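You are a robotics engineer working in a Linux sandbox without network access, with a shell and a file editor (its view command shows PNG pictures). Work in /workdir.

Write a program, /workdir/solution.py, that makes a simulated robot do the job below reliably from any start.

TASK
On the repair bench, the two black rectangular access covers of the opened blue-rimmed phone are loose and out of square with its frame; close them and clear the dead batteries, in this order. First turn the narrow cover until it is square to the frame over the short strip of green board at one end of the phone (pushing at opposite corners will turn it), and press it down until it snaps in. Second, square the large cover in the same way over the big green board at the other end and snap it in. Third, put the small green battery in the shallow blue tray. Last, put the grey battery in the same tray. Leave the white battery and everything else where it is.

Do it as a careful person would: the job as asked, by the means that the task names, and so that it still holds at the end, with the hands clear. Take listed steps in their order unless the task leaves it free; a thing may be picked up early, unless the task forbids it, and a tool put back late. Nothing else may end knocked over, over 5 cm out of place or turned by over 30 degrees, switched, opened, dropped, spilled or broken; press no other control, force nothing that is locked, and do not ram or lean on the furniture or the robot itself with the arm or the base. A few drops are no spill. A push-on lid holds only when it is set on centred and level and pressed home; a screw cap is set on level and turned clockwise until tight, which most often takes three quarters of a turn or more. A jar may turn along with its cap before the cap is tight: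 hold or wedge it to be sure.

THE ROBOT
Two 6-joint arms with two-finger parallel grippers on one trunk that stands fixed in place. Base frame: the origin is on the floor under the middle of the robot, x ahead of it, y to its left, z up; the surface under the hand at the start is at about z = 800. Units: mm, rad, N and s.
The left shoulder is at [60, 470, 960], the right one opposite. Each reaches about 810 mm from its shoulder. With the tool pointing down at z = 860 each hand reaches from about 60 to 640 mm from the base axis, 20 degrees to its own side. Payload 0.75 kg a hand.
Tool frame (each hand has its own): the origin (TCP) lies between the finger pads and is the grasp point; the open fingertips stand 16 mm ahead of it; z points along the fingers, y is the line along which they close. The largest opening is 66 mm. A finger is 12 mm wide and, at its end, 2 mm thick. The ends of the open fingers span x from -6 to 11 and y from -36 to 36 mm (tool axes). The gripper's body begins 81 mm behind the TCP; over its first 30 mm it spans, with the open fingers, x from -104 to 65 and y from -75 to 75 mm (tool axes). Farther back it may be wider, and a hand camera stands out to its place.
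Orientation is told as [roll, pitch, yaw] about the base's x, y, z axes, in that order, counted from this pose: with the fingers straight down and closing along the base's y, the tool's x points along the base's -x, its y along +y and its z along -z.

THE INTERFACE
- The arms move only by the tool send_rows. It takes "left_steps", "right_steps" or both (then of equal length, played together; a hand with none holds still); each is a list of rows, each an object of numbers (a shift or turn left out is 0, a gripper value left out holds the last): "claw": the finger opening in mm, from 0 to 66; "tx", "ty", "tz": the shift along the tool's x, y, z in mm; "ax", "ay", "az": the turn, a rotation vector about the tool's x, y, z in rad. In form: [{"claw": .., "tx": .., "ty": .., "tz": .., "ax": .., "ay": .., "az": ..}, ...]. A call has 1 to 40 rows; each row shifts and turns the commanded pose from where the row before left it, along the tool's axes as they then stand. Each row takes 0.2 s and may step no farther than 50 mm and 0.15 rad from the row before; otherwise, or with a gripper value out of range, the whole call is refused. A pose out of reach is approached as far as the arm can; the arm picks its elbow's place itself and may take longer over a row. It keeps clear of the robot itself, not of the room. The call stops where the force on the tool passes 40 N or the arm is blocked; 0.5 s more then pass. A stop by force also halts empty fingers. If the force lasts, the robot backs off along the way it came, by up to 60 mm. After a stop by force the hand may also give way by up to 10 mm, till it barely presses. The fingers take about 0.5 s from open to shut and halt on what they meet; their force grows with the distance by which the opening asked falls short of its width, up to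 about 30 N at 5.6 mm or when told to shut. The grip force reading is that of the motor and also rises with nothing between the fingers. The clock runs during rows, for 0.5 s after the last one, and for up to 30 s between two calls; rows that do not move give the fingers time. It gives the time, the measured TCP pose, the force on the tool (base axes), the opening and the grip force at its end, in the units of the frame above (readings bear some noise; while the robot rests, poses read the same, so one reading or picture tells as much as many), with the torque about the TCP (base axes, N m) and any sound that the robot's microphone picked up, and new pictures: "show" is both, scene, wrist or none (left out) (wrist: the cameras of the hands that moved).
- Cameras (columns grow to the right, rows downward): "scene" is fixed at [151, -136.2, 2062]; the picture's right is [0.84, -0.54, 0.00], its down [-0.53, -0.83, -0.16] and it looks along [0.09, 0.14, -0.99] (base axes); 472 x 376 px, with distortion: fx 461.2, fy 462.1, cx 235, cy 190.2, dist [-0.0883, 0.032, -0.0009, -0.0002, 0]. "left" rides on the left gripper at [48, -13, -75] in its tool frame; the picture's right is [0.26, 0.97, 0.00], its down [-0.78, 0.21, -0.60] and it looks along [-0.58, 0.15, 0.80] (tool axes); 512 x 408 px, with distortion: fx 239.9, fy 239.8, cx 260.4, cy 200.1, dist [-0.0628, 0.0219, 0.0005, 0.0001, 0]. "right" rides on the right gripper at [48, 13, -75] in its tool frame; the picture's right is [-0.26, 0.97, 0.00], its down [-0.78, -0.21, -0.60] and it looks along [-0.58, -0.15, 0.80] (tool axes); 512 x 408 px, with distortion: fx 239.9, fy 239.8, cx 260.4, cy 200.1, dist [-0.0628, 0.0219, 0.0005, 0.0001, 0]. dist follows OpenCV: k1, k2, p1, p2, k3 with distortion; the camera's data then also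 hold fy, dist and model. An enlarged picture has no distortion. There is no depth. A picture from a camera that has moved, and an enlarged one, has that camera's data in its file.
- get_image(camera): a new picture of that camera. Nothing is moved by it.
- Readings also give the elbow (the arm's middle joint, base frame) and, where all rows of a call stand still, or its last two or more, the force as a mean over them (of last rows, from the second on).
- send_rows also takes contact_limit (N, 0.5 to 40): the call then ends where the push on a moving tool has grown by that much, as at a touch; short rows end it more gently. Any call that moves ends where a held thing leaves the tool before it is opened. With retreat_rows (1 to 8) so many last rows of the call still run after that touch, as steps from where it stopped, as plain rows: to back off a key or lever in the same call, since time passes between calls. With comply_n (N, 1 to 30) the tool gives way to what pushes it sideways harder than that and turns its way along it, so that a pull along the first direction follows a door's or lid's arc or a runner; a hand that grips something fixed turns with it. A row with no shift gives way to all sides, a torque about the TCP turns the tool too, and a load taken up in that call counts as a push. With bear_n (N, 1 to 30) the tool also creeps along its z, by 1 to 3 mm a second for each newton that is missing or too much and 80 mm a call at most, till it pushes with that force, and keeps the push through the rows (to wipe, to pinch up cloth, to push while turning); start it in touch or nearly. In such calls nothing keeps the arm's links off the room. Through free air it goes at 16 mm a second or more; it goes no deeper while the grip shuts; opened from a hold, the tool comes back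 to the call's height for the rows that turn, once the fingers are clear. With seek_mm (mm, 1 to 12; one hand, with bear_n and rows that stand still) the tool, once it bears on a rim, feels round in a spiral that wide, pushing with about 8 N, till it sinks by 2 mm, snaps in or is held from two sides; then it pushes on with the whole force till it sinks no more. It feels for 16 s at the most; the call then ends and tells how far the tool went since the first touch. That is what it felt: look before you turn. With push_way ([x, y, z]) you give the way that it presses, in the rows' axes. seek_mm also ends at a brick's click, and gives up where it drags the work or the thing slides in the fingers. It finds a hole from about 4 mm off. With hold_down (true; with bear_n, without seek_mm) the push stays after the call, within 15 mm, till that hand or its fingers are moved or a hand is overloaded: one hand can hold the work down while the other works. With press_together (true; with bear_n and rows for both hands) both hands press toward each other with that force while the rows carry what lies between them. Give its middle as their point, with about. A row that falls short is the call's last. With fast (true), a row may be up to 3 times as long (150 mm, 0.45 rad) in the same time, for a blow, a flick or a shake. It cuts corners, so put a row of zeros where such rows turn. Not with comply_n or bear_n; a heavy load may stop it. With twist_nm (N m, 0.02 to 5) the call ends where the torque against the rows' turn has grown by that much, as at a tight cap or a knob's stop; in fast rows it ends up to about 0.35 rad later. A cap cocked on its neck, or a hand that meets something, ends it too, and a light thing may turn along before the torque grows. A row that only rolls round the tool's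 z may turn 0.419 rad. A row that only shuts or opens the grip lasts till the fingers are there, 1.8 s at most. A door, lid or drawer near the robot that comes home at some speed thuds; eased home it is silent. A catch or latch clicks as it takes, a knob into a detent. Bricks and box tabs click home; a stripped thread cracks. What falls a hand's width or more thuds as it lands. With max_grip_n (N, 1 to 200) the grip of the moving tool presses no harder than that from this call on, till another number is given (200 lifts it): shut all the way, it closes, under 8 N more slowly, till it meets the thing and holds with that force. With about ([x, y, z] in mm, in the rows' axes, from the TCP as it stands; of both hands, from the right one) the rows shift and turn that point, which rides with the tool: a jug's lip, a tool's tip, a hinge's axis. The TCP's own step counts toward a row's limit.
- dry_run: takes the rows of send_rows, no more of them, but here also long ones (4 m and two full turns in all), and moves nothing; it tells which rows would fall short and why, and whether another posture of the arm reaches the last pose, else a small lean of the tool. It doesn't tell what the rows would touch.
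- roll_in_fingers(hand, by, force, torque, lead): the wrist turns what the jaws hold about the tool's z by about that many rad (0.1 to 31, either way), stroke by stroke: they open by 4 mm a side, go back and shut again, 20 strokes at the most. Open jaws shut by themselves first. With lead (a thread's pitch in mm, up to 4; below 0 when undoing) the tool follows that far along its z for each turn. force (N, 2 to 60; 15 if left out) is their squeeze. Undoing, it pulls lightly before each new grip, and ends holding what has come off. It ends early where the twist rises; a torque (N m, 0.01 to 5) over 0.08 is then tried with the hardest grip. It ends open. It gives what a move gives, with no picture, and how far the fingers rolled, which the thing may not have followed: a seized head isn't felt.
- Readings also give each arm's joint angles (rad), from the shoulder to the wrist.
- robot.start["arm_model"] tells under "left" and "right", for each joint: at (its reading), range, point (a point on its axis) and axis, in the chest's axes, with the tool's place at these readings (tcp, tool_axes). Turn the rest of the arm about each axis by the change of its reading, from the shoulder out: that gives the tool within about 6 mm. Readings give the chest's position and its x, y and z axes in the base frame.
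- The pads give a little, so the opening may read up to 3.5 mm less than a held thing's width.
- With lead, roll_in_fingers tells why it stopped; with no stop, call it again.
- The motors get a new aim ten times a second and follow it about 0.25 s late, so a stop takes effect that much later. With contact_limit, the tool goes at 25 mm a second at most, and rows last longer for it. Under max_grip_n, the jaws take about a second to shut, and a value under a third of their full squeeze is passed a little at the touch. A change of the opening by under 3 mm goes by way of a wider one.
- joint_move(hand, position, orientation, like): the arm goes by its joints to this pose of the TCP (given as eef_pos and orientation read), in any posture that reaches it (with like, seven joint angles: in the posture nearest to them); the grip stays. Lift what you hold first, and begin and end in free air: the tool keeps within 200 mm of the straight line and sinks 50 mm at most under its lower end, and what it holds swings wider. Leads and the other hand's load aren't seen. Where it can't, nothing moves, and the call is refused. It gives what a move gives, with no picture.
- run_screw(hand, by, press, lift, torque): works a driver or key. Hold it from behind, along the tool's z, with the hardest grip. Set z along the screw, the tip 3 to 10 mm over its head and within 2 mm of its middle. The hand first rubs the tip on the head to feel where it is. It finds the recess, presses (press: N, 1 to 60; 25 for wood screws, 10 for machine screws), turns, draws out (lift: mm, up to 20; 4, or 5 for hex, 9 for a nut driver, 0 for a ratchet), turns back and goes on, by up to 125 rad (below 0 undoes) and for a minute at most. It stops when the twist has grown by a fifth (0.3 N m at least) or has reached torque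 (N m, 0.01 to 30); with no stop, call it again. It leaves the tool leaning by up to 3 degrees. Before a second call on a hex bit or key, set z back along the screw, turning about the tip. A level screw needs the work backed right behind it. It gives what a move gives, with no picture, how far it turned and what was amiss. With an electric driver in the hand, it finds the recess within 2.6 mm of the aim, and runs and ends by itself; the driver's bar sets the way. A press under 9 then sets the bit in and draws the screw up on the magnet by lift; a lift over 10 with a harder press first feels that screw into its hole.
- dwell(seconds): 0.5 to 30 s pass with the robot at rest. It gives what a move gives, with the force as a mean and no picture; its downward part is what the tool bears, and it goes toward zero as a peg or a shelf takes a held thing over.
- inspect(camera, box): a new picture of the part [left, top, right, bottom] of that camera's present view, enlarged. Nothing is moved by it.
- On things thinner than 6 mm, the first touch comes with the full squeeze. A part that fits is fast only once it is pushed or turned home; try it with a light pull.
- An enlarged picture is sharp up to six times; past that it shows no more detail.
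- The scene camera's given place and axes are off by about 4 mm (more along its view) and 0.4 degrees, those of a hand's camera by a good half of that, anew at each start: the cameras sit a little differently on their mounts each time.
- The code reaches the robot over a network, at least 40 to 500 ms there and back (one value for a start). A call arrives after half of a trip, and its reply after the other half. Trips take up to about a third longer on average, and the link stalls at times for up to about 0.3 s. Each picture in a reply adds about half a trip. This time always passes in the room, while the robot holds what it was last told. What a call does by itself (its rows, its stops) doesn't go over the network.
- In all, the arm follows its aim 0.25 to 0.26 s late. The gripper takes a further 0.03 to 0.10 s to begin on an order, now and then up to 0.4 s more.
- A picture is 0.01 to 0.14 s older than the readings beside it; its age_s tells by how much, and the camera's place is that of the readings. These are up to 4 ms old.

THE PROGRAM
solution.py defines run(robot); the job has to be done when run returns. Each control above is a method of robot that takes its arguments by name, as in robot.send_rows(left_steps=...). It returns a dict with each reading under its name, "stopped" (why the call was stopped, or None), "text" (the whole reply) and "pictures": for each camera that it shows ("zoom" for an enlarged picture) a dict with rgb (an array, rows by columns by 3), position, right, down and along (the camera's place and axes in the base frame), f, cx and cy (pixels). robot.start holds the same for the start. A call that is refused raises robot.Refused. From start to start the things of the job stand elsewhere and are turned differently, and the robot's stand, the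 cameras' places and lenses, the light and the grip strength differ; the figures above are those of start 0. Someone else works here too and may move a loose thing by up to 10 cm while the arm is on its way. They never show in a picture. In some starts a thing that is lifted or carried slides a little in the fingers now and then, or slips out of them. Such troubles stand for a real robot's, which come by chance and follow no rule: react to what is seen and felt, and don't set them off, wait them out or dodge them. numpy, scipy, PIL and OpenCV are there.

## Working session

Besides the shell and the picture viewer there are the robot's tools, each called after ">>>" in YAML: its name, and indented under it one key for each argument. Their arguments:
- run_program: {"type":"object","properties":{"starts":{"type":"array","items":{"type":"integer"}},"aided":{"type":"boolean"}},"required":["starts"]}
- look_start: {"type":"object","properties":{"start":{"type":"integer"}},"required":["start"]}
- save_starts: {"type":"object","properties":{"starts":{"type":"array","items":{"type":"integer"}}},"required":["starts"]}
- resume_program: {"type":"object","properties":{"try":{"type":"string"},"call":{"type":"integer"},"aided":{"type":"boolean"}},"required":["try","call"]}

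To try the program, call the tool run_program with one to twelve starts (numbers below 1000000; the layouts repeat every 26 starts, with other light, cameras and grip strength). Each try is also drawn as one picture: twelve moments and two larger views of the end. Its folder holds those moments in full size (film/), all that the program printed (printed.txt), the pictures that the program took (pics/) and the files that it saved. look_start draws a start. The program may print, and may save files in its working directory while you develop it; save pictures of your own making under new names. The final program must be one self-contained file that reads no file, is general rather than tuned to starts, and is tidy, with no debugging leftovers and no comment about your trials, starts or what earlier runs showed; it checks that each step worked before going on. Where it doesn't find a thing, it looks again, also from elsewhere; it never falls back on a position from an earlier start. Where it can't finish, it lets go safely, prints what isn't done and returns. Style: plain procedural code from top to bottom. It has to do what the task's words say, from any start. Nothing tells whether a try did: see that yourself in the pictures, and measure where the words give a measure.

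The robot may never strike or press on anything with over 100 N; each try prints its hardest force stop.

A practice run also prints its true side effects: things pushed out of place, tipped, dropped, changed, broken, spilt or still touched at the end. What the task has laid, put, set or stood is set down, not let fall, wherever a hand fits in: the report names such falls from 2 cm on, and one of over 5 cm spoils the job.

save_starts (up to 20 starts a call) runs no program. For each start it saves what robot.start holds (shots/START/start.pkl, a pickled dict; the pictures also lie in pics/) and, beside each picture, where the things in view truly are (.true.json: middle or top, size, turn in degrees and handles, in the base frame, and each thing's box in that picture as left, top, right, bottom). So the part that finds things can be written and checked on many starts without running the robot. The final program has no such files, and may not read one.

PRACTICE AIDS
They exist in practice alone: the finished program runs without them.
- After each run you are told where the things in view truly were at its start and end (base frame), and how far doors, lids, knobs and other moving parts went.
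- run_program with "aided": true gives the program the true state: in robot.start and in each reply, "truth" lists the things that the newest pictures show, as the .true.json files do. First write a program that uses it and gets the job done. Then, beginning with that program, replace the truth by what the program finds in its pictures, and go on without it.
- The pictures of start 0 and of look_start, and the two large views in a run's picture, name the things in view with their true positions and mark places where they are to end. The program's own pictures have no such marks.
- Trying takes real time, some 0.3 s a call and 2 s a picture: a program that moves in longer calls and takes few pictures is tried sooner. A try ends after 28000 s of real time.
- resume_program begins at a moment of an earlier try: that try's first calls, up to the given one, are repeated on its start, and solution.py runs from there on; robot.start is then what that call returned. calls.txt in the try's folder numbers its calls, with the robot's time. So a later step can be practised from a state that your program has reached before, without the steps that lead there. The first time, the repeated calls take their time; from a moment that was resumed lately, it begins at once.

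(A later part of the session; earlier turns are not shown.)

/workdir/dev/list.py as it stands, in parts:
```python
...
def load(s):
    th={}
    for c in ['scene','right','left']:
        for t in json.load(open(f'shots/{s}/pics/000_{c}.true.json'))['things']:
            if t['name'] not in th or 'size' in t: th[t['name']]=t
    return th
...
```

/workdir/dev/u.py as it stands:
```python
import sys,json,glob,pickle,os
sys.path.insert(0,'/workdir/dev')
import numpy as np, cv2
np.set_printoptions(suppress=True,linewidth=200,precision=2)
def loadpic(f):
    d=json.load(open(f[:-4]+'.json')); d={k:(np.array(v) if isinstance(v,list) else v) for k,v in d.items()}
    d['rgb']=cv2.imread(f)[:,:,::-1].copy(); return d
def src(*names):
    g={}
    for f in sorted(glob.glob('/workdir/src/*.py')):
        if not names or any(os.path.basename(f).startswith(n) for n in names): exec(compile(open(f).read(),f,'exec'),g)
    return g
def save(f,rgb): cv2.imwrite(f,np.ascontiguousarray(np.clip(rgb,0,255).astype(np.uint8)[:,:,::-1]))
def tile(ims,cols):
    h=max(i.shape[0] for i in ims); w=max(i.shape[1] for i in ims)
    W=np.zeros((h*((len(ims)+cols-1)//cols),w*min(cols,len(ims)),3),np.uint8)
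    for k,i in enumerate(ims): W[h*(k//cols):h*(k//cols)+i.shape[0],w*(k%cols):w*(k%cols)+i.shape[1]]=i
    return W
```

>>> run_program:
  starts: [90001,90002,90003,90004,90005,90006,90007,90008,90009,90010,90011,90012]

```text
start 90001: the program ran to its end; ended at 249 s after 131 calls; force stops 0; side effects: none; picture: runs/058_start90001/film.png
truly, at the start (base frame, mm): blue opened phone middle [503.0, -128.0, 804.0], turned -40.0 degrees; old green battery middle [376.0, -66.0, 802.0], turned -91.0 degrees; shallow blue tray middle [377.0, 73.0, 806.0], turned -21.0 degrees; worn grey battery middle [483.0, 217.0, 802.0], turned -165.0 degrees; speaker cover middle [472.0, -166.0, 806.0], turned -74.0 degrees; board cover middle [550.0, -97.0, 809.0], turned 26.0 degrees; board brush middle [670.0, 305.0, 807.0], turned -90.0 degrees; long tweezers middle [689.0, -153.0, 807.0], turned -88.0 degrees; new white battery middle [650.0, -270.0, 806.0], turned -90.0 degrees; brass precision screwdriver middle [685.0, -129.0, 809.0], turned -94.0 degrees; blue back cover middle [695.0, 50.0, 805.0], turned -93.0 degrees; full glue tube middle [698.0, -205.0, 812.0], turned -90.0 degrees; work board middle [715.0, -100.0, 802.0], turned -90.0 degrees
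truly, at the end (base frame, mm): blue opened phone middle [495.0, -134.0, 804.0], turned -39.0 degrees; old green battery middle [362.0, 37.0, 806.0], turned -110.0 degrees; shallow blue tray middle [376.0, 71.0, 806.0], turned -21.0 degrees; worn grey battery middle [383.0, 93.0, 806.0], turned 159.0 degrees; red probe lead middle [548.0, 559.0, 802.0]; speaker cover middle [453.0, -185.0, 805.0], turned -39.0 degrees; black probe lead middle [576.0, 560.0, 802.0]; tool drawer middle [487.0, 461.0, 669.0], slid to 0.0 (shut 0.0, open 340.0); new white battery middle [650.0, -270.0, 806.0], turned -90.0 degrees; silver phone middle [690.0, -455.0, 804.0], turned -87.0 degrees; board brush middle [670.0, 305.0, 807.0], turned -90.0 degrees; replacement display middle [690.0, -365.0, 801.0], turned -90.0 degrees; board cover middle [525.0, -97.0, 805.0], turned -39.0 degrees; blue cleaning cloth middle [694.0, -568.0, 801.0]
truly, parts that move: tool drawer slides from 0 (shut) to 340 (open) mm: 0 at the start, 0 to 0 on the way, 0 at the end
All done.

start 90002: the program ran to its end; ended at 318 s after 163 calls; force stops 0; side effects: none; picture: runs/058_start90002/film.png
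truly, at the start (base frame, mm): blue opened phone middle [312.0, -132.0, 804.0], turned -163.0 degrees; old green battery middle [296.0, 0.0, 802.0], turned -179.0 degrees; shallow blue tray middle [414.0, 70.0, 806.0], turned -5.0 degrees; worn grey battery middle [282.0, 230.0, 802.0], turned -77.0 degrees; speaker cover middle [297.0, -86.0, 806.0], turned 162.0 degrees; board cover middle [312.0, -189.0, 809.0], turned -97.0 degrees; long tweezers middle [589.0, -153.0, 807.0], turned -88.0 degrees; new white battery middle [550.0, -270.0, 806.0], turned -90.0 degrees; brass precision screwdriver middle [585.0, -129.0, 809.0], turned -94.0 degrees; full glue tube middle [598.0, -205.0, 812.0], turned -90.0 degrees; work board middle [615.0, -100.0, 802.0], turned -90.0 degrees; blue back cover middle [595.0, 50.0, 805.0], turned -93.0 degrees; board brush middle [570.0, 305.0, 807.0], turned -90.0 degrees; replacement display middle [590.0, -365.0, 801.0], turned -90.0 degrees; orange opening pick middle [699.0, -157.0, 804.0], turned -70.0 degrees
truly, at the end (base frame, mm): blue opened phone middle [306.0, -136.0, 804.0], turned -164.0 degrees; old green battery middle [415.0, 106.0, 806.0], turned -94.0 degrees; shallow blue tray middle [414.0, 67.0, 806.0], turned -5.0 degrees; worn grey battery middle [411.0, 47.0, 806.0], turned -95.0 degrees; red probe lead middle [448.0, 559.0, 802.0]; black probe lead middle [476.0, 560.0, 802.0]; board cover middle [319.0, -181.0, 805.0], turned -164.0 degrees; silver phone middle [590.0, -455.0, 804.0], turned -87.0 degrees; board brush middle [570.0, 305.0, 807.0], turned -90.0 degrees; new white battery middle [550.0, -270.0, 806.0], turned -90.0 degrees; replacement display middle [590.0, -365.0, 801.0], turned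 -90.0 degrees; tool drawer middle [387.0, 461.0, 669.0], slid to 0.0 (shut 0.0, open 340.0); blue cleaning cloth middle [594.0, -568.0, 801.0]; speaker cover middle [288.0, -72.0, 805.0], turned -164.0 degrees; long tweezers middle [589.0, -153.0, 807.0], turned -88.0 degrees; gold phone chassis middle [720.0, 395.0, 803.0], turned -90.0 degrees
truly, parts that move: tool drawer slides from 0 (shut) to 340 (open) mm: 0 at the start, 0 to 0 on the way, 0 at the end; multimeter dial turns from 0 (shut) to 60 (open) degrees: 0 at the start, 0 to 0 on the way, 0 at the end; display drawer slides from 0 (shut) to 340 (open) mm: 0 at the start, 0 to 0 on the way, 0 at the end
Setback: the right hand stopped in row 35 (right hand): the held thing left the tool.
All done.

start 90003: the program ran to its end; ended at 336 s after 146 calls; force stops 0; side effects: blue phone speaker cover tipped; picture: runs/058_start90003/film.png
truly, at the start (base frame, mm): blue opened phone middle [411.0, -136.0, 804.0], turned -80.0 degrees; old green battery middle [325.0, 78.0, 802.0], turned 167.0 degrees; shallow blue tray middle [455.0, 57.0, 806.0], turned -26.0 degrees; worn grey battery middle [322.0, 223.0, 802.0], turned -11.0 degrees; speaker cover middle [363.0, -145.0, 806.0], turned -115.0 degrees; board cover middle [467.0, -143.0, 809.0], turned -14.0 degrees; long tweezers middle [639.0, -153.0, 807.0], turned -88.0 degrees; new white battery middle [600.0, -270.0, 806.0], turned -90.0 degrees; brass precision screwdriver middle [635.0, -129.0, 809.0], turned -94.0 degrees; full glue tube middle [648.0, -205.0, 812.0], turned -90.0 degrees; work board middle [665.0, -100.0, 802.0], turned -90.0 degrees; blue back cover middle [645.0, 50.0, 805.0], turned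 -93.0 degrees; board brush middle [620.0, 305.0, 807.0], turned -90.0 degrees; replacement display middle [640.0, -365.0, 801.0], turned -90.0 degrees; red probe lead middle [498.0, 559.0, 802.0]
truly, at the end (base frame, mm): blue opened phone middle [410.0, -137.0, 804.0], turned -80.0 degrees; old green battery middle [325.0, 78.0, 802.0], turned 167.0 degrees; shallow blue tray middle [455.0, 57.0, 806.0], turned -26.0 degrees; worn grey battery middle [322.0, 223.0, 802.0], turned -11.0 degrees; red probe lead middle [498.0, 559.0, 802.0]; black probe lead middle [526.0, 560.0, 802.0]; speaker cover middle [348.0, -145.0, 815.0], turned -78.0 degrees; new white battery middle [600.0, -270.0, 806.0], turned -90.0 degrees; silver phone middle [640.0, -455.0, 804.0], turned -87.0 degrees; board cover middle [466.0, -144.0, 809.0], turned -14.0 degrees; replacement display middle [640.0, -365.0, 801.0], turned -90.0 degrees; board brush middle [620.0, 305.0, 807.0], turned -90.0 degrees; blue cleaning cloth middle [644.0, -568.0, 801.0]; full glue tube middle [648.0, -205.0, 812.0], turned -90.0 degrees; multimeter dial middle [702.0, 600.0, 835.0], turned to 0.0 degrees (shut 0.0, open 60.0)
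truly, parts that move: tool drawer slides from 0 (shut) to 340 (open) mm: 0 at the start, 0 to 0 on the way, 0 at the end; multimeter dial turns from 0 (shut) to 60 (open) degrees: 0 at the start, 0 to 0 on the way, 0 at the end
Setback: the right hand stopped in row 5 (right hand): the held thing left the tool.
Setback: the right hand stopped in row 7 (right hand): the held thing left the tool.
Setback: cannot find the narrow cover.
Setback: lost sight of the narrow cover.
Setback: cannot find the narrow cover.
Setback: lost sight of the narrow cover.
Setback: the narrow cover has moved.
Setback: lost sight of the narrow cover.
Not done: narrow cover, large cover, green battery, grey battery

start 90004: the program ran to its end; ended at 247 s after 134 calls; force stops 0; side effects: none; picture: runs/058_start90004/film.png
truly, at the start (base frame, mm): blue opened phone middle [329.0, -80.0, 804.0], turned 57.0 degrees; old green battery middle [303.0, 84.0, 802.0], turned -99.0 degrees; shallow blue tray middle [421.0, 104.0, 806.0], turned -177.0 degrees; worn grey battery middle [290.0, 298.0, 802.0], turned 114.0 degrees; board cover middle [292.0, -37.0, 809.0], turned 123.0 degrees; speaker cover middle [370.0, -106.0, 806.0], turned 23.0 degrees; long tweezers middle [589.0, -103.0, 807.0], turned -88.0 degrees; brass precision screwdriver middle [585.0, -79.0, 809.0], turned -94.0 degrees; board brush middle [570.0, 355.0, 807.0], turned -90.0 degrees; new white battery middle [550.0, -220.0, 806.0], turned -90.0 degrees; blue back cover middle [595.0, 100.0, 805.0], turned -93.0 degrees; work board middle [615.0, -50.0, 802.0], turned -90.0 degrees; full glue tube middle [598.0, -155.0, 812.0], turned -90.0 degrees; red probe lead middle [448.0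, 609.0, 802.0]; black probe lead middle [476.0, 610.0, 802.0]; iron cord middle [657.0, 253.0, 807.0]
truly, at the end (base frame, mm): blue opened phone middle [329.0, -82.0, 804.0], turned 57.0 degrees; old green battery middle [422.0, 64.0, 806.0], turned -88.0 degrees; shallow blue tray middle [421.0, 106.0, 806.0], turned -177.0 degrees; worn grey battery middle [418.0, 128.0, 806.0], turned 93.0 degrees; red probe lead middle [448.0, 609.0, 802.0]; black probe lead middle [476.0, 610.0, 802.0]; board brush middle [570.0, 355.0, 807.0], turned -90.0 degrees; silver phone middle [590.0, -405.0, 804.0], turned -87.0 degrees; replacement display middle [590.0, -315.0, 801.0], turned -90.0 degrees; blue cleaning cloth middle [594.0, -518.0, 801.0]; new white battery middle [550.0, -220.0, 806.0], turned -90.0 degrees; tool drawer middle [387.0, 511.0, 669.0], slid to 0.0 (shut 0.0, open 340.0); speaker cover middle [384.0, -117.0, 805.0], turned 57.0 degrees; iron cord middle [657.0, 253.0, 807.0]; full glue tube middle [598.0, -155.0, 812.0], turned -90.0 degrees; board cover middle [289.0, -56.0, 805.0], turned 57.0 degrees
truly, parts that move: tare key slides from 0 (shut) to 2 (open) mm: -0 at the start, -0 to -0 on the way, -0 at the end; tool drawer slides from 0 (shut) to 340 (open) mm: 0 at the start, 0 to 0 on the way, 0 at the end
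All done.

start 90005: the program ran to its end; ended at 276 s after 153 calls; force stops 0; side effects: none; picture: runs/058_start90005/film.png
truly, at the start (base frame, mm): blue opened phone middle [442.0, -73.0, 804.0], turned -18.0 degrees; old green battery middle [291.0, 15.0, 802.0], turned 139.0 degrees; shallow blue tray middle [454.0, 120.0, 806.0], turned -109.0 degrees; worn grey battery middle [340.0, 294.0, 802.0], turned 138.0 degrees; speaker cover middle [427.0, -120.0, 806.0], turned -53.0 degrees; board cover middle [475.0, -27.0, 809.0], turned 47.0 degrees; long tweezers middle [639.0, -103.0, 807.0], turned -88.0 degrees; new white battery middle [600.0, -220.0, 806.0], turned -90.0 degrees; brass precision screwdriver middle [635.0, -79.0, 809.0], turned -94.0 degrees
truly, at the end (base frame, mm): blue opened phone middle [439.0, -75.0, 804.0], turned -19.0 degrees; old green battery middle [419.0, 131.0, 806.0], turned 162.0 degrees; shallow blue tray middle [456.0, 119.0, 806.0], turned -108.0 degrees; worn grey battery middle [475.0, 114.0, 806.0], turned 162.0 degrees; red probe lead middle [498.0, 609.0, 802.0]; black probe lead middle [526.0, 610.0, 802.0]; speaker cover middle [418.0, -137.0, 805.0], turned -19.0 degrees; board brush middle [620.0, 355.0, 807.0], turned -90.0 degrees; silver phone middle [640.0, -405.0, 804.0], turned -87.0 degrees; tool drawer middle [437.0, 511.0, 669.0], slid to 0.0 (shut 0.0, open 340.0); replacement display middle [640.0, -315.0, 801.0], turned -90.0 degrees; blue cleaning cloth middle [644.0, -518.0, 801.0]; new white battery middle [600.0, -220.0, 806.0], turned -90.0 degrees; tare key middle [630.0, -690.0, 820.0], slid to -0.0 (shut 0.0, open 2.0)
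truly, parts that move: tare key slides from 0 (shut) to 2 (open) mm: -0 at the start, -0 to -0 on the way, -0 at the end; tool drawer slides from 0 (shut) to 340 (open) mm: 0 at the start, 0 to 0 on the way, 0 at the end
Setback: the left hand stopped in row 11 (left hand): the held thing left the tool.
Setback: the grey battery is not in the fingers.
All done.

start 90006: the program ran to its end; ended at 230 s after 126 calls; force stops 0; side effects: none; picture: runs/058_start90006/film.png
truly, at the start (base frame, mm): blue opened phone middle [463.0, -116.0, 804.0], turned -9.0 degrees; old green battery middle [343.0, 47.0, 802.0], turned -85.0 degrees; shallow blue tray middle [475.0, 196.0, 806.0], turned -92.0 degrees; worn grey battery middle [298.0, 133.0, 802.0], turned -161.0 degrees; board cover middle [488.0, -65.0, 809.0], turned 57.0 degrees; speaker cover middle [456.0, -164.0, 806.0], turned -44.0 degrees; long tweezers middle [639.0, -153.0, 807.0], turned -88.0 degrees; brass precision screwdriver middle [635.0, -129.0, 809.0], turned -94.0 degrees; blue back cover middle [645.0, 50.0, 805.0], turned -93.0 degrees; work board middle [665.0, -100.0, 802.0], turned -90.0 degrees; new white battery middle [600.0, -270.0, 806.0], turned -90.0 degrees; full glue tube middle [648.0, -205.0, 812.0], turned -90.0 degrees; board brush middle [620.0, 305.0, 807.0], turned -90.0 degrees
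truly, at the end (base frame, mm): blue opened phone middle [462.0, -117.0, 804.0], turned -9.0 degrees; old green battery middle [513.0, 193.0, 806.0], turned -2.0 degrees; shallow blue tray middle [475.0, 196.0, 806.0], turned -92.0 degrees; worn grey battery middle [452.0, 196.0, 806.0], turned 177.0 degrees; red probe lead middle [498.0, 559.0, 802.0]; black probe lead middle [526.0, 560.0, 802.0]; speaker cover middle [451.0, -182.0, 805.0], turned -10.0 degrees; new white battery middle [600.0, -270.0, 806.0], turned -90.0 degrees; silver phone middle [640.0, -455.0, 804.0], turned -87.0 degrees; board brush middle [620.0, 305.0, 807.0], turned -90.0 degrees; replacement display middle [640.0, -365.0, 801.0], turned -90.0 degrees; blue cleaning cloth middle [644.0, -568.0, 801.0]; full glue tube middle [648.0, -205.0, 812.0], turned -90.0 degrees; board cover middle [469.0, -70.0, 805.0], turned -9.0 degrees; multimeter dial middle [702.0, 600.0, 835.0], turned to 0.0 degrees (shut 0.0, open 60.0)
truly, parts that move: tool drawer slides from 0 (shut) to 340 (open) mm: 0 at the start, 0 to 0 on the way, 0 at the end; multimeter dial turns from 0 (shut) to 60 (open) degrees: 0 at the start, 0 to 0 on the way, 0 at the end; soldering station key slides from 0 (shut) to 2 (open) mm: -0 at the start, -0 to -0 on the way, -0 at the end
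All done.

start 90007: the program ran to its end; ended at 232 s after 119 calls; force stops 0; side effects: none; picture: runs/058_start90007/film.png
truly, at the start (base frame, mm): blue opened phone middle [339.0, -104.0, 804.0], turned -127.0 degrees; old green battery middle [353.0, 17.0, 802.0], turned -4.0 degrees; shallow blue tray middle [470.0, 60.0, 806.0], turned -90.0 degrees; worn grey battery middle [283.0, 214.0, 802.0], turned -13.0 degrees; board cover middle [373.0, -149.0, 809.0], turned -61.0 degrees; speaker cover middle [299.0, -75.0, 806.0], turned -161.0 degrees; board brush middle [620.0, 305.0, 807.0], turned -90.0 degrees; long tweezers middle [639.0, -153.0, 807.0], turned -88.0 degrees; blue back cover middle [645.0, 50.0, 805.0], turned -93.0 degrees; new white battery middle [600.0, -270.0, 806.0], turned -90.0 degrees; brass precision screwdriver middle [635.0, -129.0, 809.0], turned -94.0 degrees; full glue tube middle [648.0, -205.0, 812.0], turned -90.0 degrees; iron cord middle [707.0, 203.0, 807.0]; work board middle [665.0, -100.0, 802.0], turned -90.0 degrees; tool drawer middle [437.0, 461.0, 669.0], slid to 0.0 (shut 0.0, open 340.0); red probe lead middle [498.0, 559.0, 802.0]
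truly, at the end (base frame, mm): blue opened phone middle [337.0, -105.0, 804.0], turned -126.0 degrees; old green battery middle [433.0, 60.0, 806.0], turned 0.0 degrees; shallow blue tray middle [470.0, 60.0, 806.0], turned -90.0 degrees; worn grey battery middle [492.0, 60.0, 806.0], turned 0.0 degrees; red probe lead middle [498.0, 559.0, 802.0]; black probe lead middle [526.0, 560.0, 802.0]; board cover middle [375.0, -133.0, 805.0], turned -126.0 degrees; new white battery middle [600.0, -270.0, 806.0], turned -90.0 degrees; tool drawer middle [437.0, 461.0, 669.0], slid to 0.0 (shut 0.0, open 340.0); silver phone middle [640.0, -455.0, 804.0], turned -87.0 degrees; replacement display middle [640.0, -365.0, 801.0], turned -90.0 degrees; board brush middle [620.0, 305.0, 807.0], turned -90.0 degrees; blue cleaning cloth middle [644.0, -568.0, 801.0]; speaker cover middle [283.0, -66.0, 805.0], turned -125.0 degrees; full glue tube middle [648.0, -205.0, 812.0], turned -90.0 degrees
truly, parts that move: tool drawer slides from 0 (shut) to 340 (open) mm: 0 at the start, 0 to 0 on the way, 0 at the end; display drawer slides from 0 (shut) to 340 (open) mm: 0 at the start, 0 to 0 on the way, 0 at the end
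All done.

start 90008: the program ran to its end; ended at 395 s after 184 calls; force stops 0; side effects: none; picture: runs/058_start90008/film.png
truly, at the start (base frame, mm): blue opened phone middle [429.0, -106.0, 804.0], turned -61.0 degrees; old green battery middle [402.0, 136.0, 802.0], turned -102.0 degrees; shallow blue tray middle [511.0, 96.0, 806.0], turned -177.0 degrees; worn grey battery middle [418.0, 228.0, 802.0], turned 7.0 degrees; speaker cover middle [386.0, -130.0, 806.0], turned -96.0 degrees; board cover middle [484.0, -94.0, 809.0], turned 5.0 degrees
truly, at the end (base frame, mm): blue opened phone middle [425.0, -107.0, 804.0], turned -61.0 degrees; old green battery middle [508.0, 134.0, 806.0], turned -87.0 degrees; shallow blue tray middle [511.0, 96.0, 806.0], turned -177.0 degrees; worn grey battery middle [511.0, 74.0, 806.0], turned -87.0 degrees; red probe lead middle [548.0, 559.0, 802.0]; speaker cover middle [368.0, -140.0, 805.0], turned -61.0 degrees; new white battery middle [650.0, -270.0, 806.0], turned -90.0 degrees; silver phone middle [690.0, -455.0, 804.0], turned -87.0 degrees; replacement display middle [690.0, -365.0, 801.0], turned -90.0 degrees; board brush middle [670.0, 305.0, 807.0], turned -90.0 degrees; board cover middle [466.0, -84.0, 805.0], turned -61.0 degrees; blue cleaning cloth middle [694.0, -568.0, 801.0]
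truly, parts that move: tool drawer slides from 0 (shut) to 340 (open) mm: 0 at the start, 0 to 0 on the way, 0 at the end
Setback: the large cover is not in the fingers.
Setback: the large cover has not snapped in.
All done.

start 90009: the program ran to its end; ended at 242 s after 120 calls; force stops 0; side effects: none; picture: runs/058_start90009/film.png
truly, at the start (base frame, mm): blue opened phone middle [474.0, -135.0, 804.0], turned -77.0 degrees; old green battery middle [381.0, -8.0, 802.0], turned 20.0 degrees; shallow blue tray middle [519.0, 39.0, 806.0], turned 4.0 degrees; worn grey battery middle [492.0, 205.0, 802.0], turned 91.0 degrees; speaker cover middle [426.0, -146.0, 806.0], turned -112.0 degrees; board cover middle [530.0, -139.0, 809.0], turned -12.0 degrees; board brush middle [670.0, 305.0, 807.0], turned -90.0 degrees; blue back cover middle [695.0, 50.0, 805.0], turned -93.0 degrees; long tweezers middle [689.0, -153.0, 807.0], turned -88.0 degrees; new white battery middle [650.0, -270.0, 806.0], turned -90.0 degrees; brass precision screwdriver middle [685.0, -129.0, 809.0], turned -94.0 degrees; iron cord middle [757.0, 203.0, 807.0]; full glue tube middle [698.0, -205.0, 812.0], turned -90.0 degrees; work board middle [715.0, -100.0, 802.0], turned -90.0 degrees
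truly, at the end (base frame, mm): blue opened phone middle [467.0, -140.0, 804.0], turned -77.0 degrees; old green battery middle [515.0, 78.0, 806.0], turned -86.0 degrees; shallow blue tray middle [518.0, 39.0, 806.0], turned 4.0 degrees; worn grey battery middle [520.0, 16.0, 806.0], turned 4.0 degrees; red probe lead middle [548.0, 559.0, 802.0]; speaker cover middle [402.0, -154.0, 805.0], turned -77.0 degrees; board cover middle [513.0, -129.0, 805.0], turned -77.0 degrees; new white battery middle [650.0, -270.0, 806.0], turned -90.0 degrees; silver phone middle [690.0, -455.0, 804.0], turned -87.0 degrees; replacement display middle [690.0, -365.0, 801.0], turned -90.0 degrees; board brush middle [670.0, 305.0, 807.0], turned -90.0 degrees
All done.

start 90010: the program ran to its end; ended at 283 s after 150 calls; force stops 0; side effects: none; picture: runs/058_start90010/film.png
truly, at the start (base frame, mm): blue opened phone middle [364.0, -90.0, 804.0], turned 149.0 degrees; old green battery middle [245.0, 93.0, 802.0], turned -75.0 degrees; shallow blue tray middle [408.0, 92.0, 806.0], turned -104.0 degrees; worn grey battery middle [289.0, 310.0, 802.0], turned -74.0 degrees; speaker cover middle [388.0, -48.0, 806.0], turned 115.0 degrees; board cover middle [322.0, -128.0, 809.0], turned -145.0 degrees; long tweezers middle [589.0, -103.0, 807.0], turned -88.0 degrees; brass precision screwdriver middle [585.0, -79.0, 809.0], turned -94.0 degrees; blue back cover middle [595.0, 100.0, 805.0], turned -93.0 degrees; work board middle [615.0, -50.0, 802.0], turned -90.0 degrees; board brush middle [570.0, 355.0, 807.0], turned -90.0 degrees; full glue tube middle [598.0, -155.0, 812.0], turned -90.0 degrees; new white battery middle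 [550.0, -220.0, 806.0], turned -90.0 degrees; iron cord middle [657.0, 253.0, 807.0]; red probe lead middle [448.0, 609.0, 802.0]; black probe lead middle [476.0, 610.0, 802.0]
truly, at the end (base frame, mm): blue opened phone middle [365.0, -91.0, 804.0], turned 153.0 degrees; old green battery middle [370.0, 102.0, 806.0], turned -14.0 degrees; shallow blue tray middle [408.0, 92.0, 806.0], turned -104.0 degrees; worn grey battery middle [431.0, 86.0, 806.0], turned -104.0 degrees; red probe lead middle [448.0, 609.0, 802.0]; black probe lead middle [476.0, 610.0, 802.0]; board brush middle [570.0, 355.0, 807.0], turned -90.0 degrees; silver phone middle [590.0, -405.0, 804.0], turned -87.0 degrees; replacement display middle [590.0, -315.0, 801.0], turned -90.0 degrees; blue cleaning cloth middle [594.0, -518.0, 801.0]; board cover middle [343.0, -133.0, 805.0], turned 153.0 degrees; new white battery middle [550.0, -220.0, 806.0], turned -90.0 degrees; tool drawer middle [387.0, 511.0, 669.0], slid to 0.0 (shut 0.0, open 340.0); iron cord middle [657.0, 253.0, 807.0]; red probe middle [691.0, 545.0, 805.0], turned 90.0 degrees; black probe middle [691.0, 575.0, 805.0], turned 90.0 degrees
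truly, parts that move: tool drawer slides from 0 (shut) to 340 (open) mm: 0 at the start, 0 to 0 on the way, 0 at the end; display drawer slides from 0 (shut) to 340 (open) mm: 0 at the start, 0 to 0 on the way, 0 at the end
Setback: the left hand stopped in row 11 (left hand): the held thing left the tool.
All done.

start 90011: the program ran to its end; ended at 282 s after 149 calls; force stops 0; side effects: none; picture: runs/058_start90011/film.png
truly, at the start (base frame, mm): blue opened phone middle [436.0, -137.0, 804.0], turned -117.0 degrees; old green battery middle [330.0, 38.0, 802.0], turned -165.0 degrees; shallow blue tray middle [547.0, 195.0, 806.0], turned -3.0 degrees; worn grey battery middle [386.0, 223.0, 802.0], turned 47.0 degrees; speaker cover middle [392.0, -115.0, 806.0], turned -151.0 degrees; board cover middle [477.0, -176.0, 809.0], turned -51.0 degrees; long tweezers middle [689.0, -153.0, 807.0], turned -88.0 degrees; board brush middle [670.0, 305.0, 807.0], turned -90.0 degrees; brass precision screwdriver middle [685.0, -129.0, 809.0], turned -94.0 degrees; new white battery middle [650.0, -270.0, 806.0], turned -90.0 degrees; blue back cover middle [695.0, 50.0, 805.0], turned -93.0 degrees; work board middle [715.0, -100.0, 802.0], turned -90.0 degrees; full glue tube middle [698.0, -205.0, 812.0], turned -90.0 degrees
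truly, at the end (base frame, mm): blue opened phone middle [435.0, -136.0, 804.0], turned -117.0 degrees; old green battery middle [549.0, 233.0, 806.0], turned -93.0 degrees; shallow blue tray middle [549.0, 195.0, 806.0], turned -4.0 degrees; worn grey battery middle [547.0, 173.0, 806.0], turned 86.0 degrees; red probe lead middle [548.0, 559.0, 802.0]; black probe lead middle [576.0, 560.0, 802.0]; board cover middle [477.0, -158.0, 805.0], turned -117.0 degrees; tool drawer middle [487.0, 461.0, 669.0], slid to 0.0 (shut 0.0, open 340.0); speaker cover middle [376.0, -106.0, 805.0], turned -117.0 degrees; new white battery middle [650.0, -270.0, 806.0], turned -90.0 degrees; silver phone middle [690.0, -455.0, 804.0], turned -87.0 degrees; replacement display middle [690.0, -365.0, 801.0], turned -90.0 degrees; board brush middle [670.0, 305.0, 807.0], turned -90.0 degrees; blue cleaning cloth middle [694.0, -568.0, 801.0]
truly, parts that move: tool drawer slides from 0 (shut) to 340 (open) mm: 0 at the start, 0 to 0 on the way, 0 at the end; soldering station key slides from 0 (shut) to 2 (open) mm: -0 at the start, -0 to -0 on the way, -0 at the end; display drawer slides from 0 (shut) to 340 (open) mm: 0 at the start, 0 to 0 on the way, 0 at the end
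All done.

start 90012: the program ran to its end; ended at 213 s after 105 calls; force stops 0; side effects: none; picture: runs/058_start90012/film.png
truly, at the start (base frame, mm): blue opened phone middle [371.0, -143.0, 804.0], turned -90.0 degrees; old green battery middle [284.0, -15.0, 802.0], turned -110.0 degrees; shallow blue tray middle [463.0, 74.0, 806.0], turned -174.0 degrees; worn grey battery middle [320.0, 174.0, 802.0], turned -10.0 degrees; speaker cover middle [322.0, -144.0, 806.0], turned -124.0 degrees; board cover middle [425.0, -159.0, 809.0], turned -24.0 degrees; long tweezers middle [639.0, -203.0, 807.0], turned -88.0 degrees; brass precision screwdriver middle [635.0, -179.0, 809.0], turned -94.0 degrees; blue back cover middle [645.0, 0.0, 805.0], turned -93.0 degrees; work board middle [665.0, -150.0, 802.0], turned -90.0 degrees; new white battery middle [600.0, -320.0, 806.0], turned -90.0 degrees; full glue tube middle [648.0, -255.0, 812.0], turned -90.0 degrees
truly, at the end (base frame, mm): blue opened phone middle [369.0, -145.0, 804.0], turned -89.0 degrees; old green battery middle [458.0, 112.0, 806.0], turned -85.0 degrees; shallow blue tray middle [463.0, 74.0, 806.0], turned -174.0 degrees; worn grey battery middle [464.0, 51.0, 806.0], turned 5.0 degrees; red probe lead middle [498.0, 509.0, 802.0]; black probe lead middle [526.0, 510.0, 802.0]; new white battery middle [600.0, -320.0, 806.0], turned -90.0 degrees; speaker cover middle [303.0, -146.0, 805.0], turned -89.0 degrees; board cover middle [416.0, -144.0, 805.0], turned -89.0 degrees; tool drawer middle [437.0, 411.0, 669.0], slid to 0.0 (shut 0.0, open 340.0); replacement display middle [640.0, -415.0, 801.0], turned -90.0 degrees; silver phone middle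 [640.0, -505.0, 804.0], turned -87.0 degrees; board brush middle [620.0, 255.0, 807.0], turned -90.0 degrees; full glue tube middle [648.0, -255.0, 812.0], turned -90.0 degrees; long tweezers middle [639.0, -203.0, 807.0], turned -88.0 degrees; blue cleaning cloth middle [644.0, -618.0, 801.0]
truly, parts that move: tool drawer slides from 0 (shut) to 340 (open) mm: 0 at the start, 0 to 0 on the way, 0 at the end; display drawer slides from 0 (shut) to 340 (open) mm: 0 at the start, 0 to 0 on the way, 0 at the end
All done.
```

```bash
cd /workdir; d=runs/058_start90003; cat $d/calls.txt | cut -c1-200 | head -70; ls $d/pics | head -60; cat dev/off.py; cat dev/mont.py
```

```text
1 3.2 s send_rows
2 5.0 s send_rows
3 5.1 s inspect
4 14.7 s send_rows
5 14.8 s get_image
6 20.8 s send_rows
7 20.8 s get_image
8 22.8 s send_rows
9 22.8 s get_image
10 24.6 s send_rows
11 27.0 s send_rows
12 28.4 s send_rows
13 30.0 s send_rows
14 31.5 s send_rows
15 33.1 s send_rows
16 34.5 s send_rows
17 35.8 s send_rows
18 38.2 s send_rows
19 40.6 s send_rows
20 41.4 s send_rows
21 41.5 s get_image
22 43.2 s send_rows
23 43.3 s get_image
24 44.9 s send_rows
25 45.0 s get_image
26 46.8 s send_rows
27 49.2 s send_rows
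28 51.6 s send_rows
29 54.0 s send_rows
30 55.4 s send_rows
31 57.0 s send_rows
32 59.2 s send_rows
33 60.8 s send_rows
34 62.2 s send_rows
35 63.5 s send_rows
36 65.9 s send_rows
37 68.3 s send_rows
38 69.3 s send_rows
39 69.4 s get_image
40 72.6 s send_rows
41 72.7 s get_image
42 75.3 s send_rows
43 75.4 s get_image
44 80.8 s send_rows
45 80.9 s inspect
46 90.0 s send_rows
47 90.1 s get_image
48 92.8 s send_rows
49 92.9 s get_image
50 95.6 s send_rows
51 95.7 s get_image
52 101.3 s send_rows
53 101.4 s get_image
54 110.0 s send_rows
55 110.1 s get_image
56 112.8 s send_rows
57 112.8 s get_image
58 115.9 s send_rows
59 116.0 s get_image
60 121.9 s send_rows
61 124.3 s send_rows
62 124.4 s get_image
63 131.7 s send_rows
64 136.2 s send_rows
65 136.3 s get_image
66 139.0 s send_rows
67 139.1 s get_image
68 142.3 s send_rows
69 142.4 s get_image
70 146.0 s send_rows
000_left.json
000_left.png
000_right.json
000_right.png
000_scene.json
000_scene.png
004_zoom.json
004_zoom.png
007_right.json
007_right.png
010_right.json
010_right.png
012_right.json
012_right.png
027_right.json
027_right.png
029_right.json
029_right.png
032_right.json
032_right.png
050_right.json
050_right.png
053_right.json
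053_right.png
055_right.json
055_right.png
058_zoom.json
058_zoom.png
061_right.json
061_right.png
063_right.json
063_right.png
066_right.json
066_right.png
069_right.json
069_right.png
072_right.json
072_right.png
074_right.json
074_right.png
077_right.json
077_right.png
081_left.json
081_left.png
085_right.json
085_right.png
088_right.json
088_right.png
090_right.json
090_right.png
092_right.json
092_right.png
095_right.json
095_right.png
097_right.json
097_right.png
100_right.json
100_right.png
102_right.json
102_right.png
# offline replay of looks of a run that has no harness log
from u import *
import time,re
G=src(); globals().update(G)
def sh(p): return None if p is None else np.r_[p[:3,3],np.degrees(Rotation.from_matrix(p[:3,:3]).as_euler('xyz'))].round(1)
class Rb:
    def __init__(s,start): s.start=start
    def get_image(s,camera): return {'pictures':{camera:s.pic}}
    def inspect(s,camera,box): return {'pictures':{'zoom':s.pic}}
def setup(start):
    S=pickle.load(open(f'/workdir/shots/{start}/start.pkl','rb')); rb=Rb(S); A={}
    for side in('left','right'):
        a=make_arm(rb,side,[]); measure_tips(a,S['pictures'][side]); a['mount']=inverse(a['read'])@camera_pose(S['pictures'][side]); A[side]=a
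    return rb,A
def at(rb,A,d,name,width=66.0):
    rb.pic=loadpic(f'/workdir/runs/{d}/pics/{name}.png'); side=name.split('_')[1]
    if side=='zoom': return None
    a=A[side]; a['read']=camera_pose(rb.pic)@inverse(a['mount']); a['width']=width
    ang=posture(a,true_pose(a)); a['angles']=a['angles'] if ang is None else ang
    return a
def trace():
    f0=G['fit']
    def fit(view,thing,guess,doubt,cd,reaches):
        r=f0(view,thing,guess,doubt,cd,reaches); LOG.append((thing['name'][:5],round(r['match'],2),round(r['shown'],2),round(r['colour'],2),sh(r['pose']))); return r
    G['fit']=fit
LOG=[]
import sys
from PIL import Image, ImageDraw
def mont(files,out='dev/m.png',cols=3,scale=1.0):
    ims=[Image.open(f).convert('RGB') for f in files]
    ims=[i.resize((int(i.width*scale),int(i.height*scale)),Image.BICUBIC) for i in ims]
    w=max(i.width for i in ims);h=max(i.height for i in ims)
    W=Image.new('RGB',(w*min(cols,len(ims)),h*((len(ims)+cols-1)//cols)))
    for k,i in enumerate(ims):
        ImageDraw.Draw(i).text((3,3),files[k].split('/')[-1],fill=(255,255,0))
        W.paste(i,(w*(k%cols),h*(k//cols)))
    W.save(out)
if __name__=='__main__':
    mont(sys.argv[3:],cols=int(sys.argv[1]),scale=float(sys.argv[2]))
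```

View /workdir/runs/058_start90003/film.png

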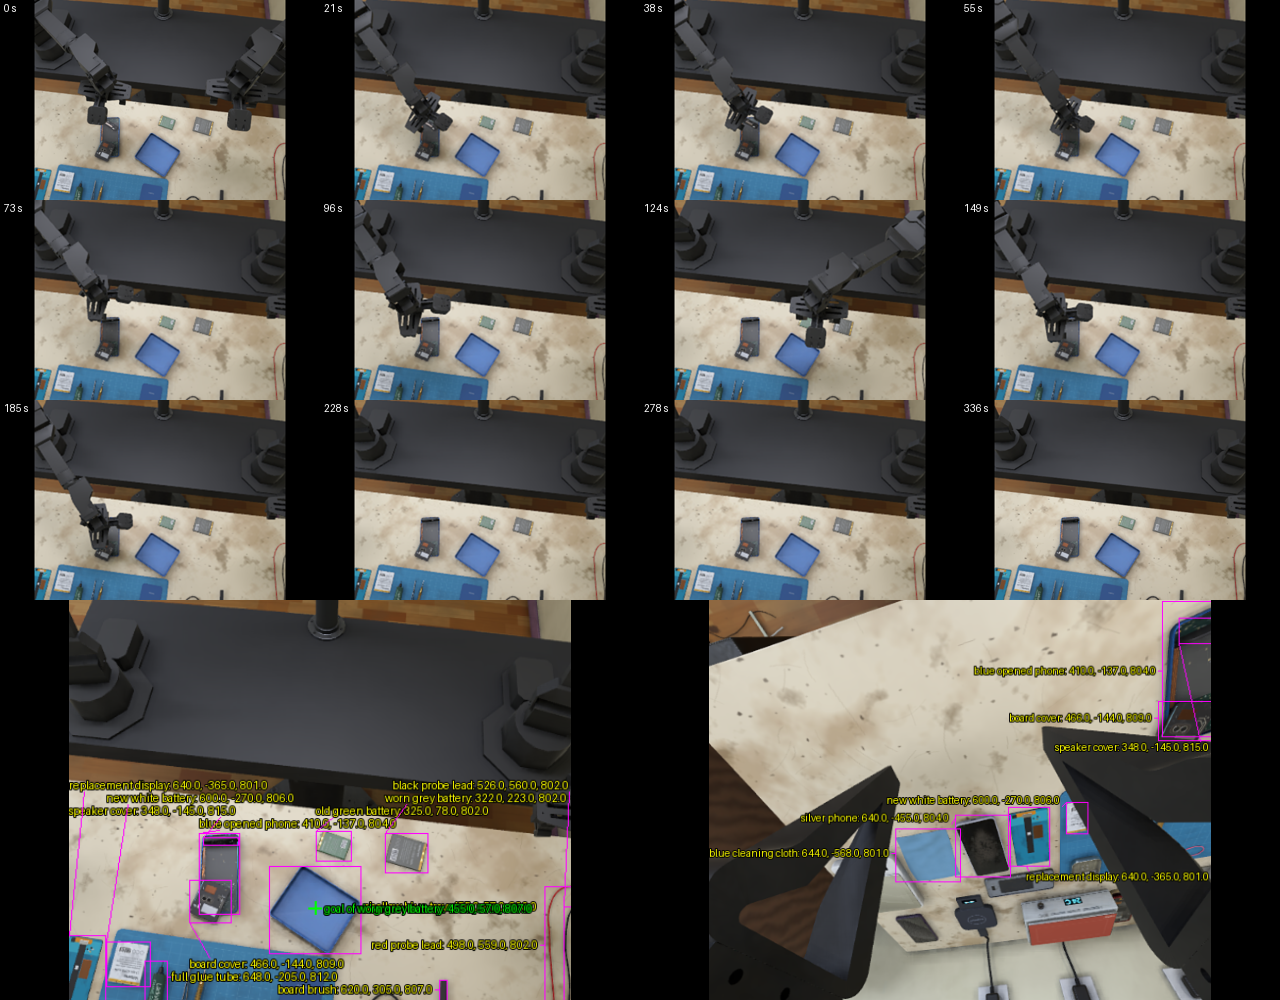

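```bash
cd /workdir; d=runs/058_start90003/pics; python3 dev/mont.py 3 1.0 $d/012_right.png $d/027_right.png $d/032_right.png $d/050_right.png $d/053_right.png $d/061_right.png
```

```text
(no output)
```

View /workdir/dev/m.png

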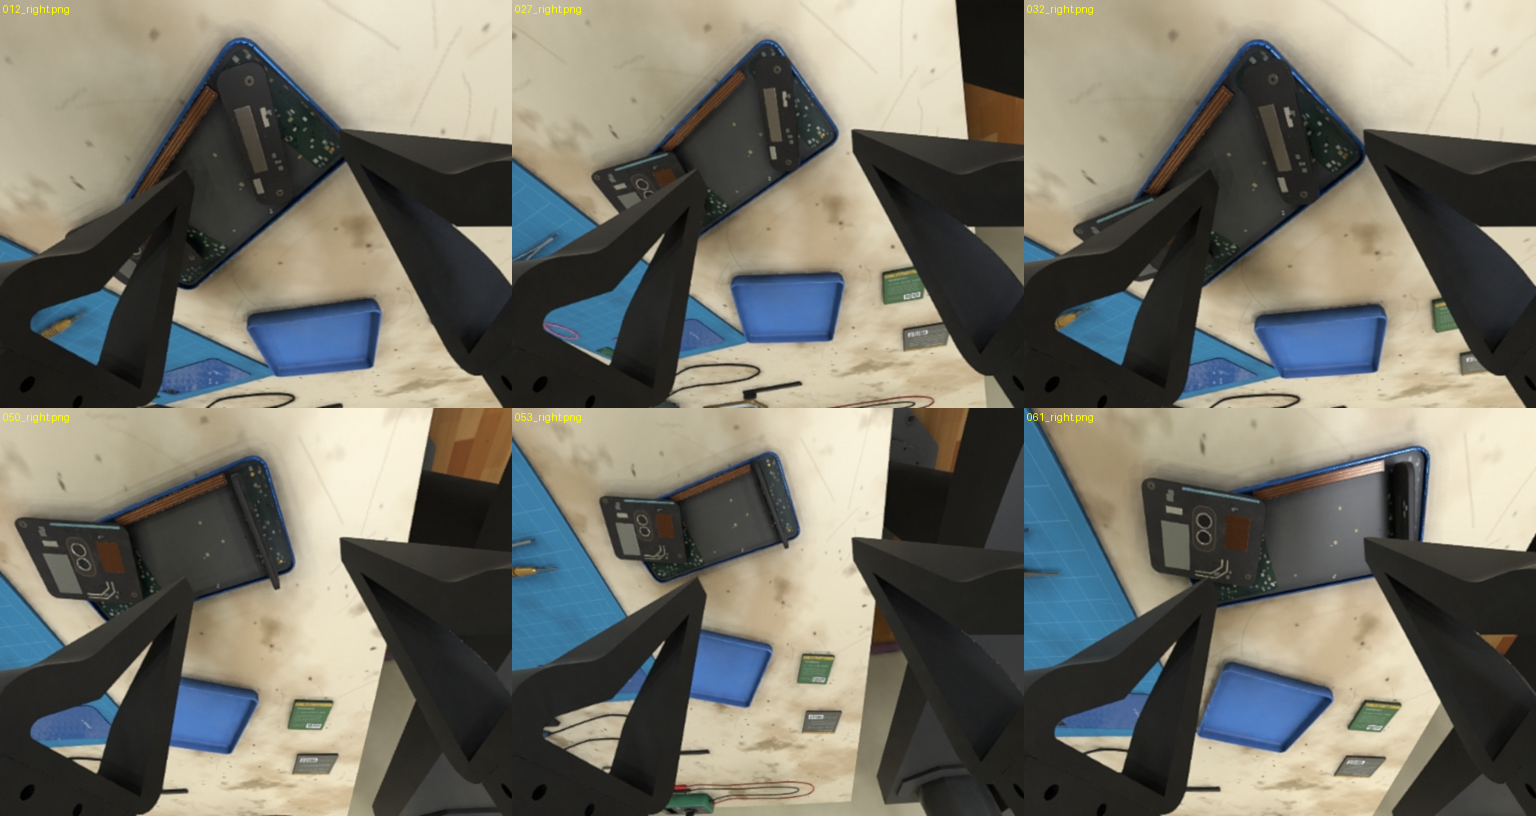

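```bash
cd /workdir; cat dev/lg; cat > dev/sl.py <<'E'
import glob,pickle,re,os
for d in sorted(glob.glob('runs/*')):
    if not os.path.exists(d+'/rec.pkl') or not os.path.exists(d+'/log.txt'): continue
    try: R=pickle.load(open(d+'/rec.pkl','rb'))
    except Exception: continue
    L=open(d+'/log.txt').read().split('\n')
    for i,(n,k,rep) in enumerate(R):
        if rep.get('stopped') and 'left the tool' in rep['stopped']:
            side='left' if 'left_steps' in k else 'right'
            cur=None; nxt=''
            for l in L:
                m=re.match(r'== (\w+) \w+ (\d+)',l)
                if m and int(m[2])<=i: cur=m[1]
                m=re.match(r'\s+(\d+) [rl] ',l)
                if m and int(m[1])>i+1 and not nxt: nxt=re.sub(r'\s+',' ',l[l.find('rel'):l.find('base')] if 'rel' in l else l[-90:])
            print(d[5:].replace('_start',':'),i+1,cur,'z%.0f'%(rep[side+'_eef_pos'][2]-16),'w %.1f>%.1f'%(R[i-1][2].get(side+'_grip_width',0),rep[side+'_grip_width']),rep.get('heard') or '',nxt[:60])
E
python3 dev/sl.py | grep -E "narrow|large"
```

```text
#!/bin/bash
# usage: lg start [from_call to_call] -> newest log of that start
cat $(ls -d /workdir/runs/*_start$1 | tail -1)/log.txt | sed 's/  */ /g; s/\. / /g; s/\.\]/]/g; s/\[ /[/g; s/array//g; s/\.,/,/g; s/ -0 / 0 /g; s/ -0 / 0 /g; s/ 0 0 0 / 0 /; s/\/1\.00\//\/1\//g; s/stopped in row/row/; s/; the commanded.*//' | awk -v a=${2:-0} -v b=${3:-9999} '$1 ~ /^[0-9]+$/ {n=$1} n>=a && n<=b' | cut -c1-${W:-140} | sed ${E:-'s/.err.\[.*//'} | grep -v '^ STOP'
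019:106 191 narrow z804 w 0.0>1.3  
023:227 112 large z814 w 56.8>0.0  rel [ 0.5 -1.9 3.9 -2.9 -3.6 1.1] 
023:227 140 large z812 w 56.9>0.0  rel [ 0. -0.2 0. 0. -0. 0.5] 
026:297 107 large z816 w 56.4>0.0  rel [ 0.2 0. -0. -0. 0. 0.1] 
027:322 58 large z824 w 56.6>0.0  rel [10.9 5.4 3.4 0. -0. 43.3] 
027:331 63 large z817 w 56.6>0.0  rel [-1.3 -1. -0. -0. -0. 2.2] 
031:389 46 large z817 w 56.4>0.1  rel [-2. 9.3 3.4 -0. 0. 3.5] 
031:389 66 large z810 w 0.0>0.0  rel [ 0.2 0.2 0. -0. 0. -0.1] 
038:391 78 large z819 w 56.4>47.8  rel [-0.1 0.1 0. 0. -0. 0.3] 
038:394 67 large z814 w 56.6>46.8  rel [ 1.6 -0.9 2.2 -0.5 -4.8 -0.4] 
038:394 101 large z814 w 56.5>47.6  rel [ 0.6 -2.7 0. -0. -0. 0.1] 
038:400 21 narrow z818 w 19.7>11.2  rel [-0.1 0.3 0. -0. 0. -0.1] 
038:401 74 large z813 w 56.8>47.7  rel [ 0.3 -0. 0. 0. 0. 0.1] 
039:404 69 large z818 w 56.9>47.8  rel [ 1. -0.9 3.9 -1.9 -2.5 -0.4] 
039:411 39 narrow z809 w 0.0>11.0  rel [ 0.1 -0.3 -0. -0. -0. -0.3] 
039:414 18 narrow z820 w 19.6>11.1  rel [-1.9 3.4 0. 0. 0. -9.2] 
046:432 45 large z823 w 56.8>47.5  rel [19.2 7.2 3.4 0. -0. 97.9] 
046:432 61 large z823 w 56.5>47.4  rel [21.4 7.8 3.4 0. 0. 98.5] 
046:432 78 large z823 w 56.6>47.9  rel [ 2.4 2.2 3.4 -0. 0. -15.2] 
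047:420 53 large z815 w 56.7>48.1  rel [ 0. 0.1 -0. -0. -0. 0.1] 
048:433 45 large z822 w 56.9>48.1  rel [ 9.4 5.4 3.4 -0. 0. 36. ] 
048:434 46 large z825 w 56.7>48.0  rel [ 4.5 10.8 3.4 -0. 0. 25.4] 
049:442 64 large z812 w 0.0>46.3  rel [ 0.2 -0.2 0. 0. 0. 0.3] 
050:450 45 large z824 w 56.7>47.7  rel [ 5.1 0.7 3.4 0. 0. 19.3] 
050:454 47 large z823 w 0.0>48.0  rel [ 0.1 -0.2 0. -0. -0. 0.6] 
050:459 58 large z810 w 56.5>47.5  rel [-0.1 -0.2 -0. 0. 0. 0.3] 
057:80013 125 large z817 w 56.7>48.3  rel [ 0.1 0.2 -0. -0. 0. 0.2] 
```

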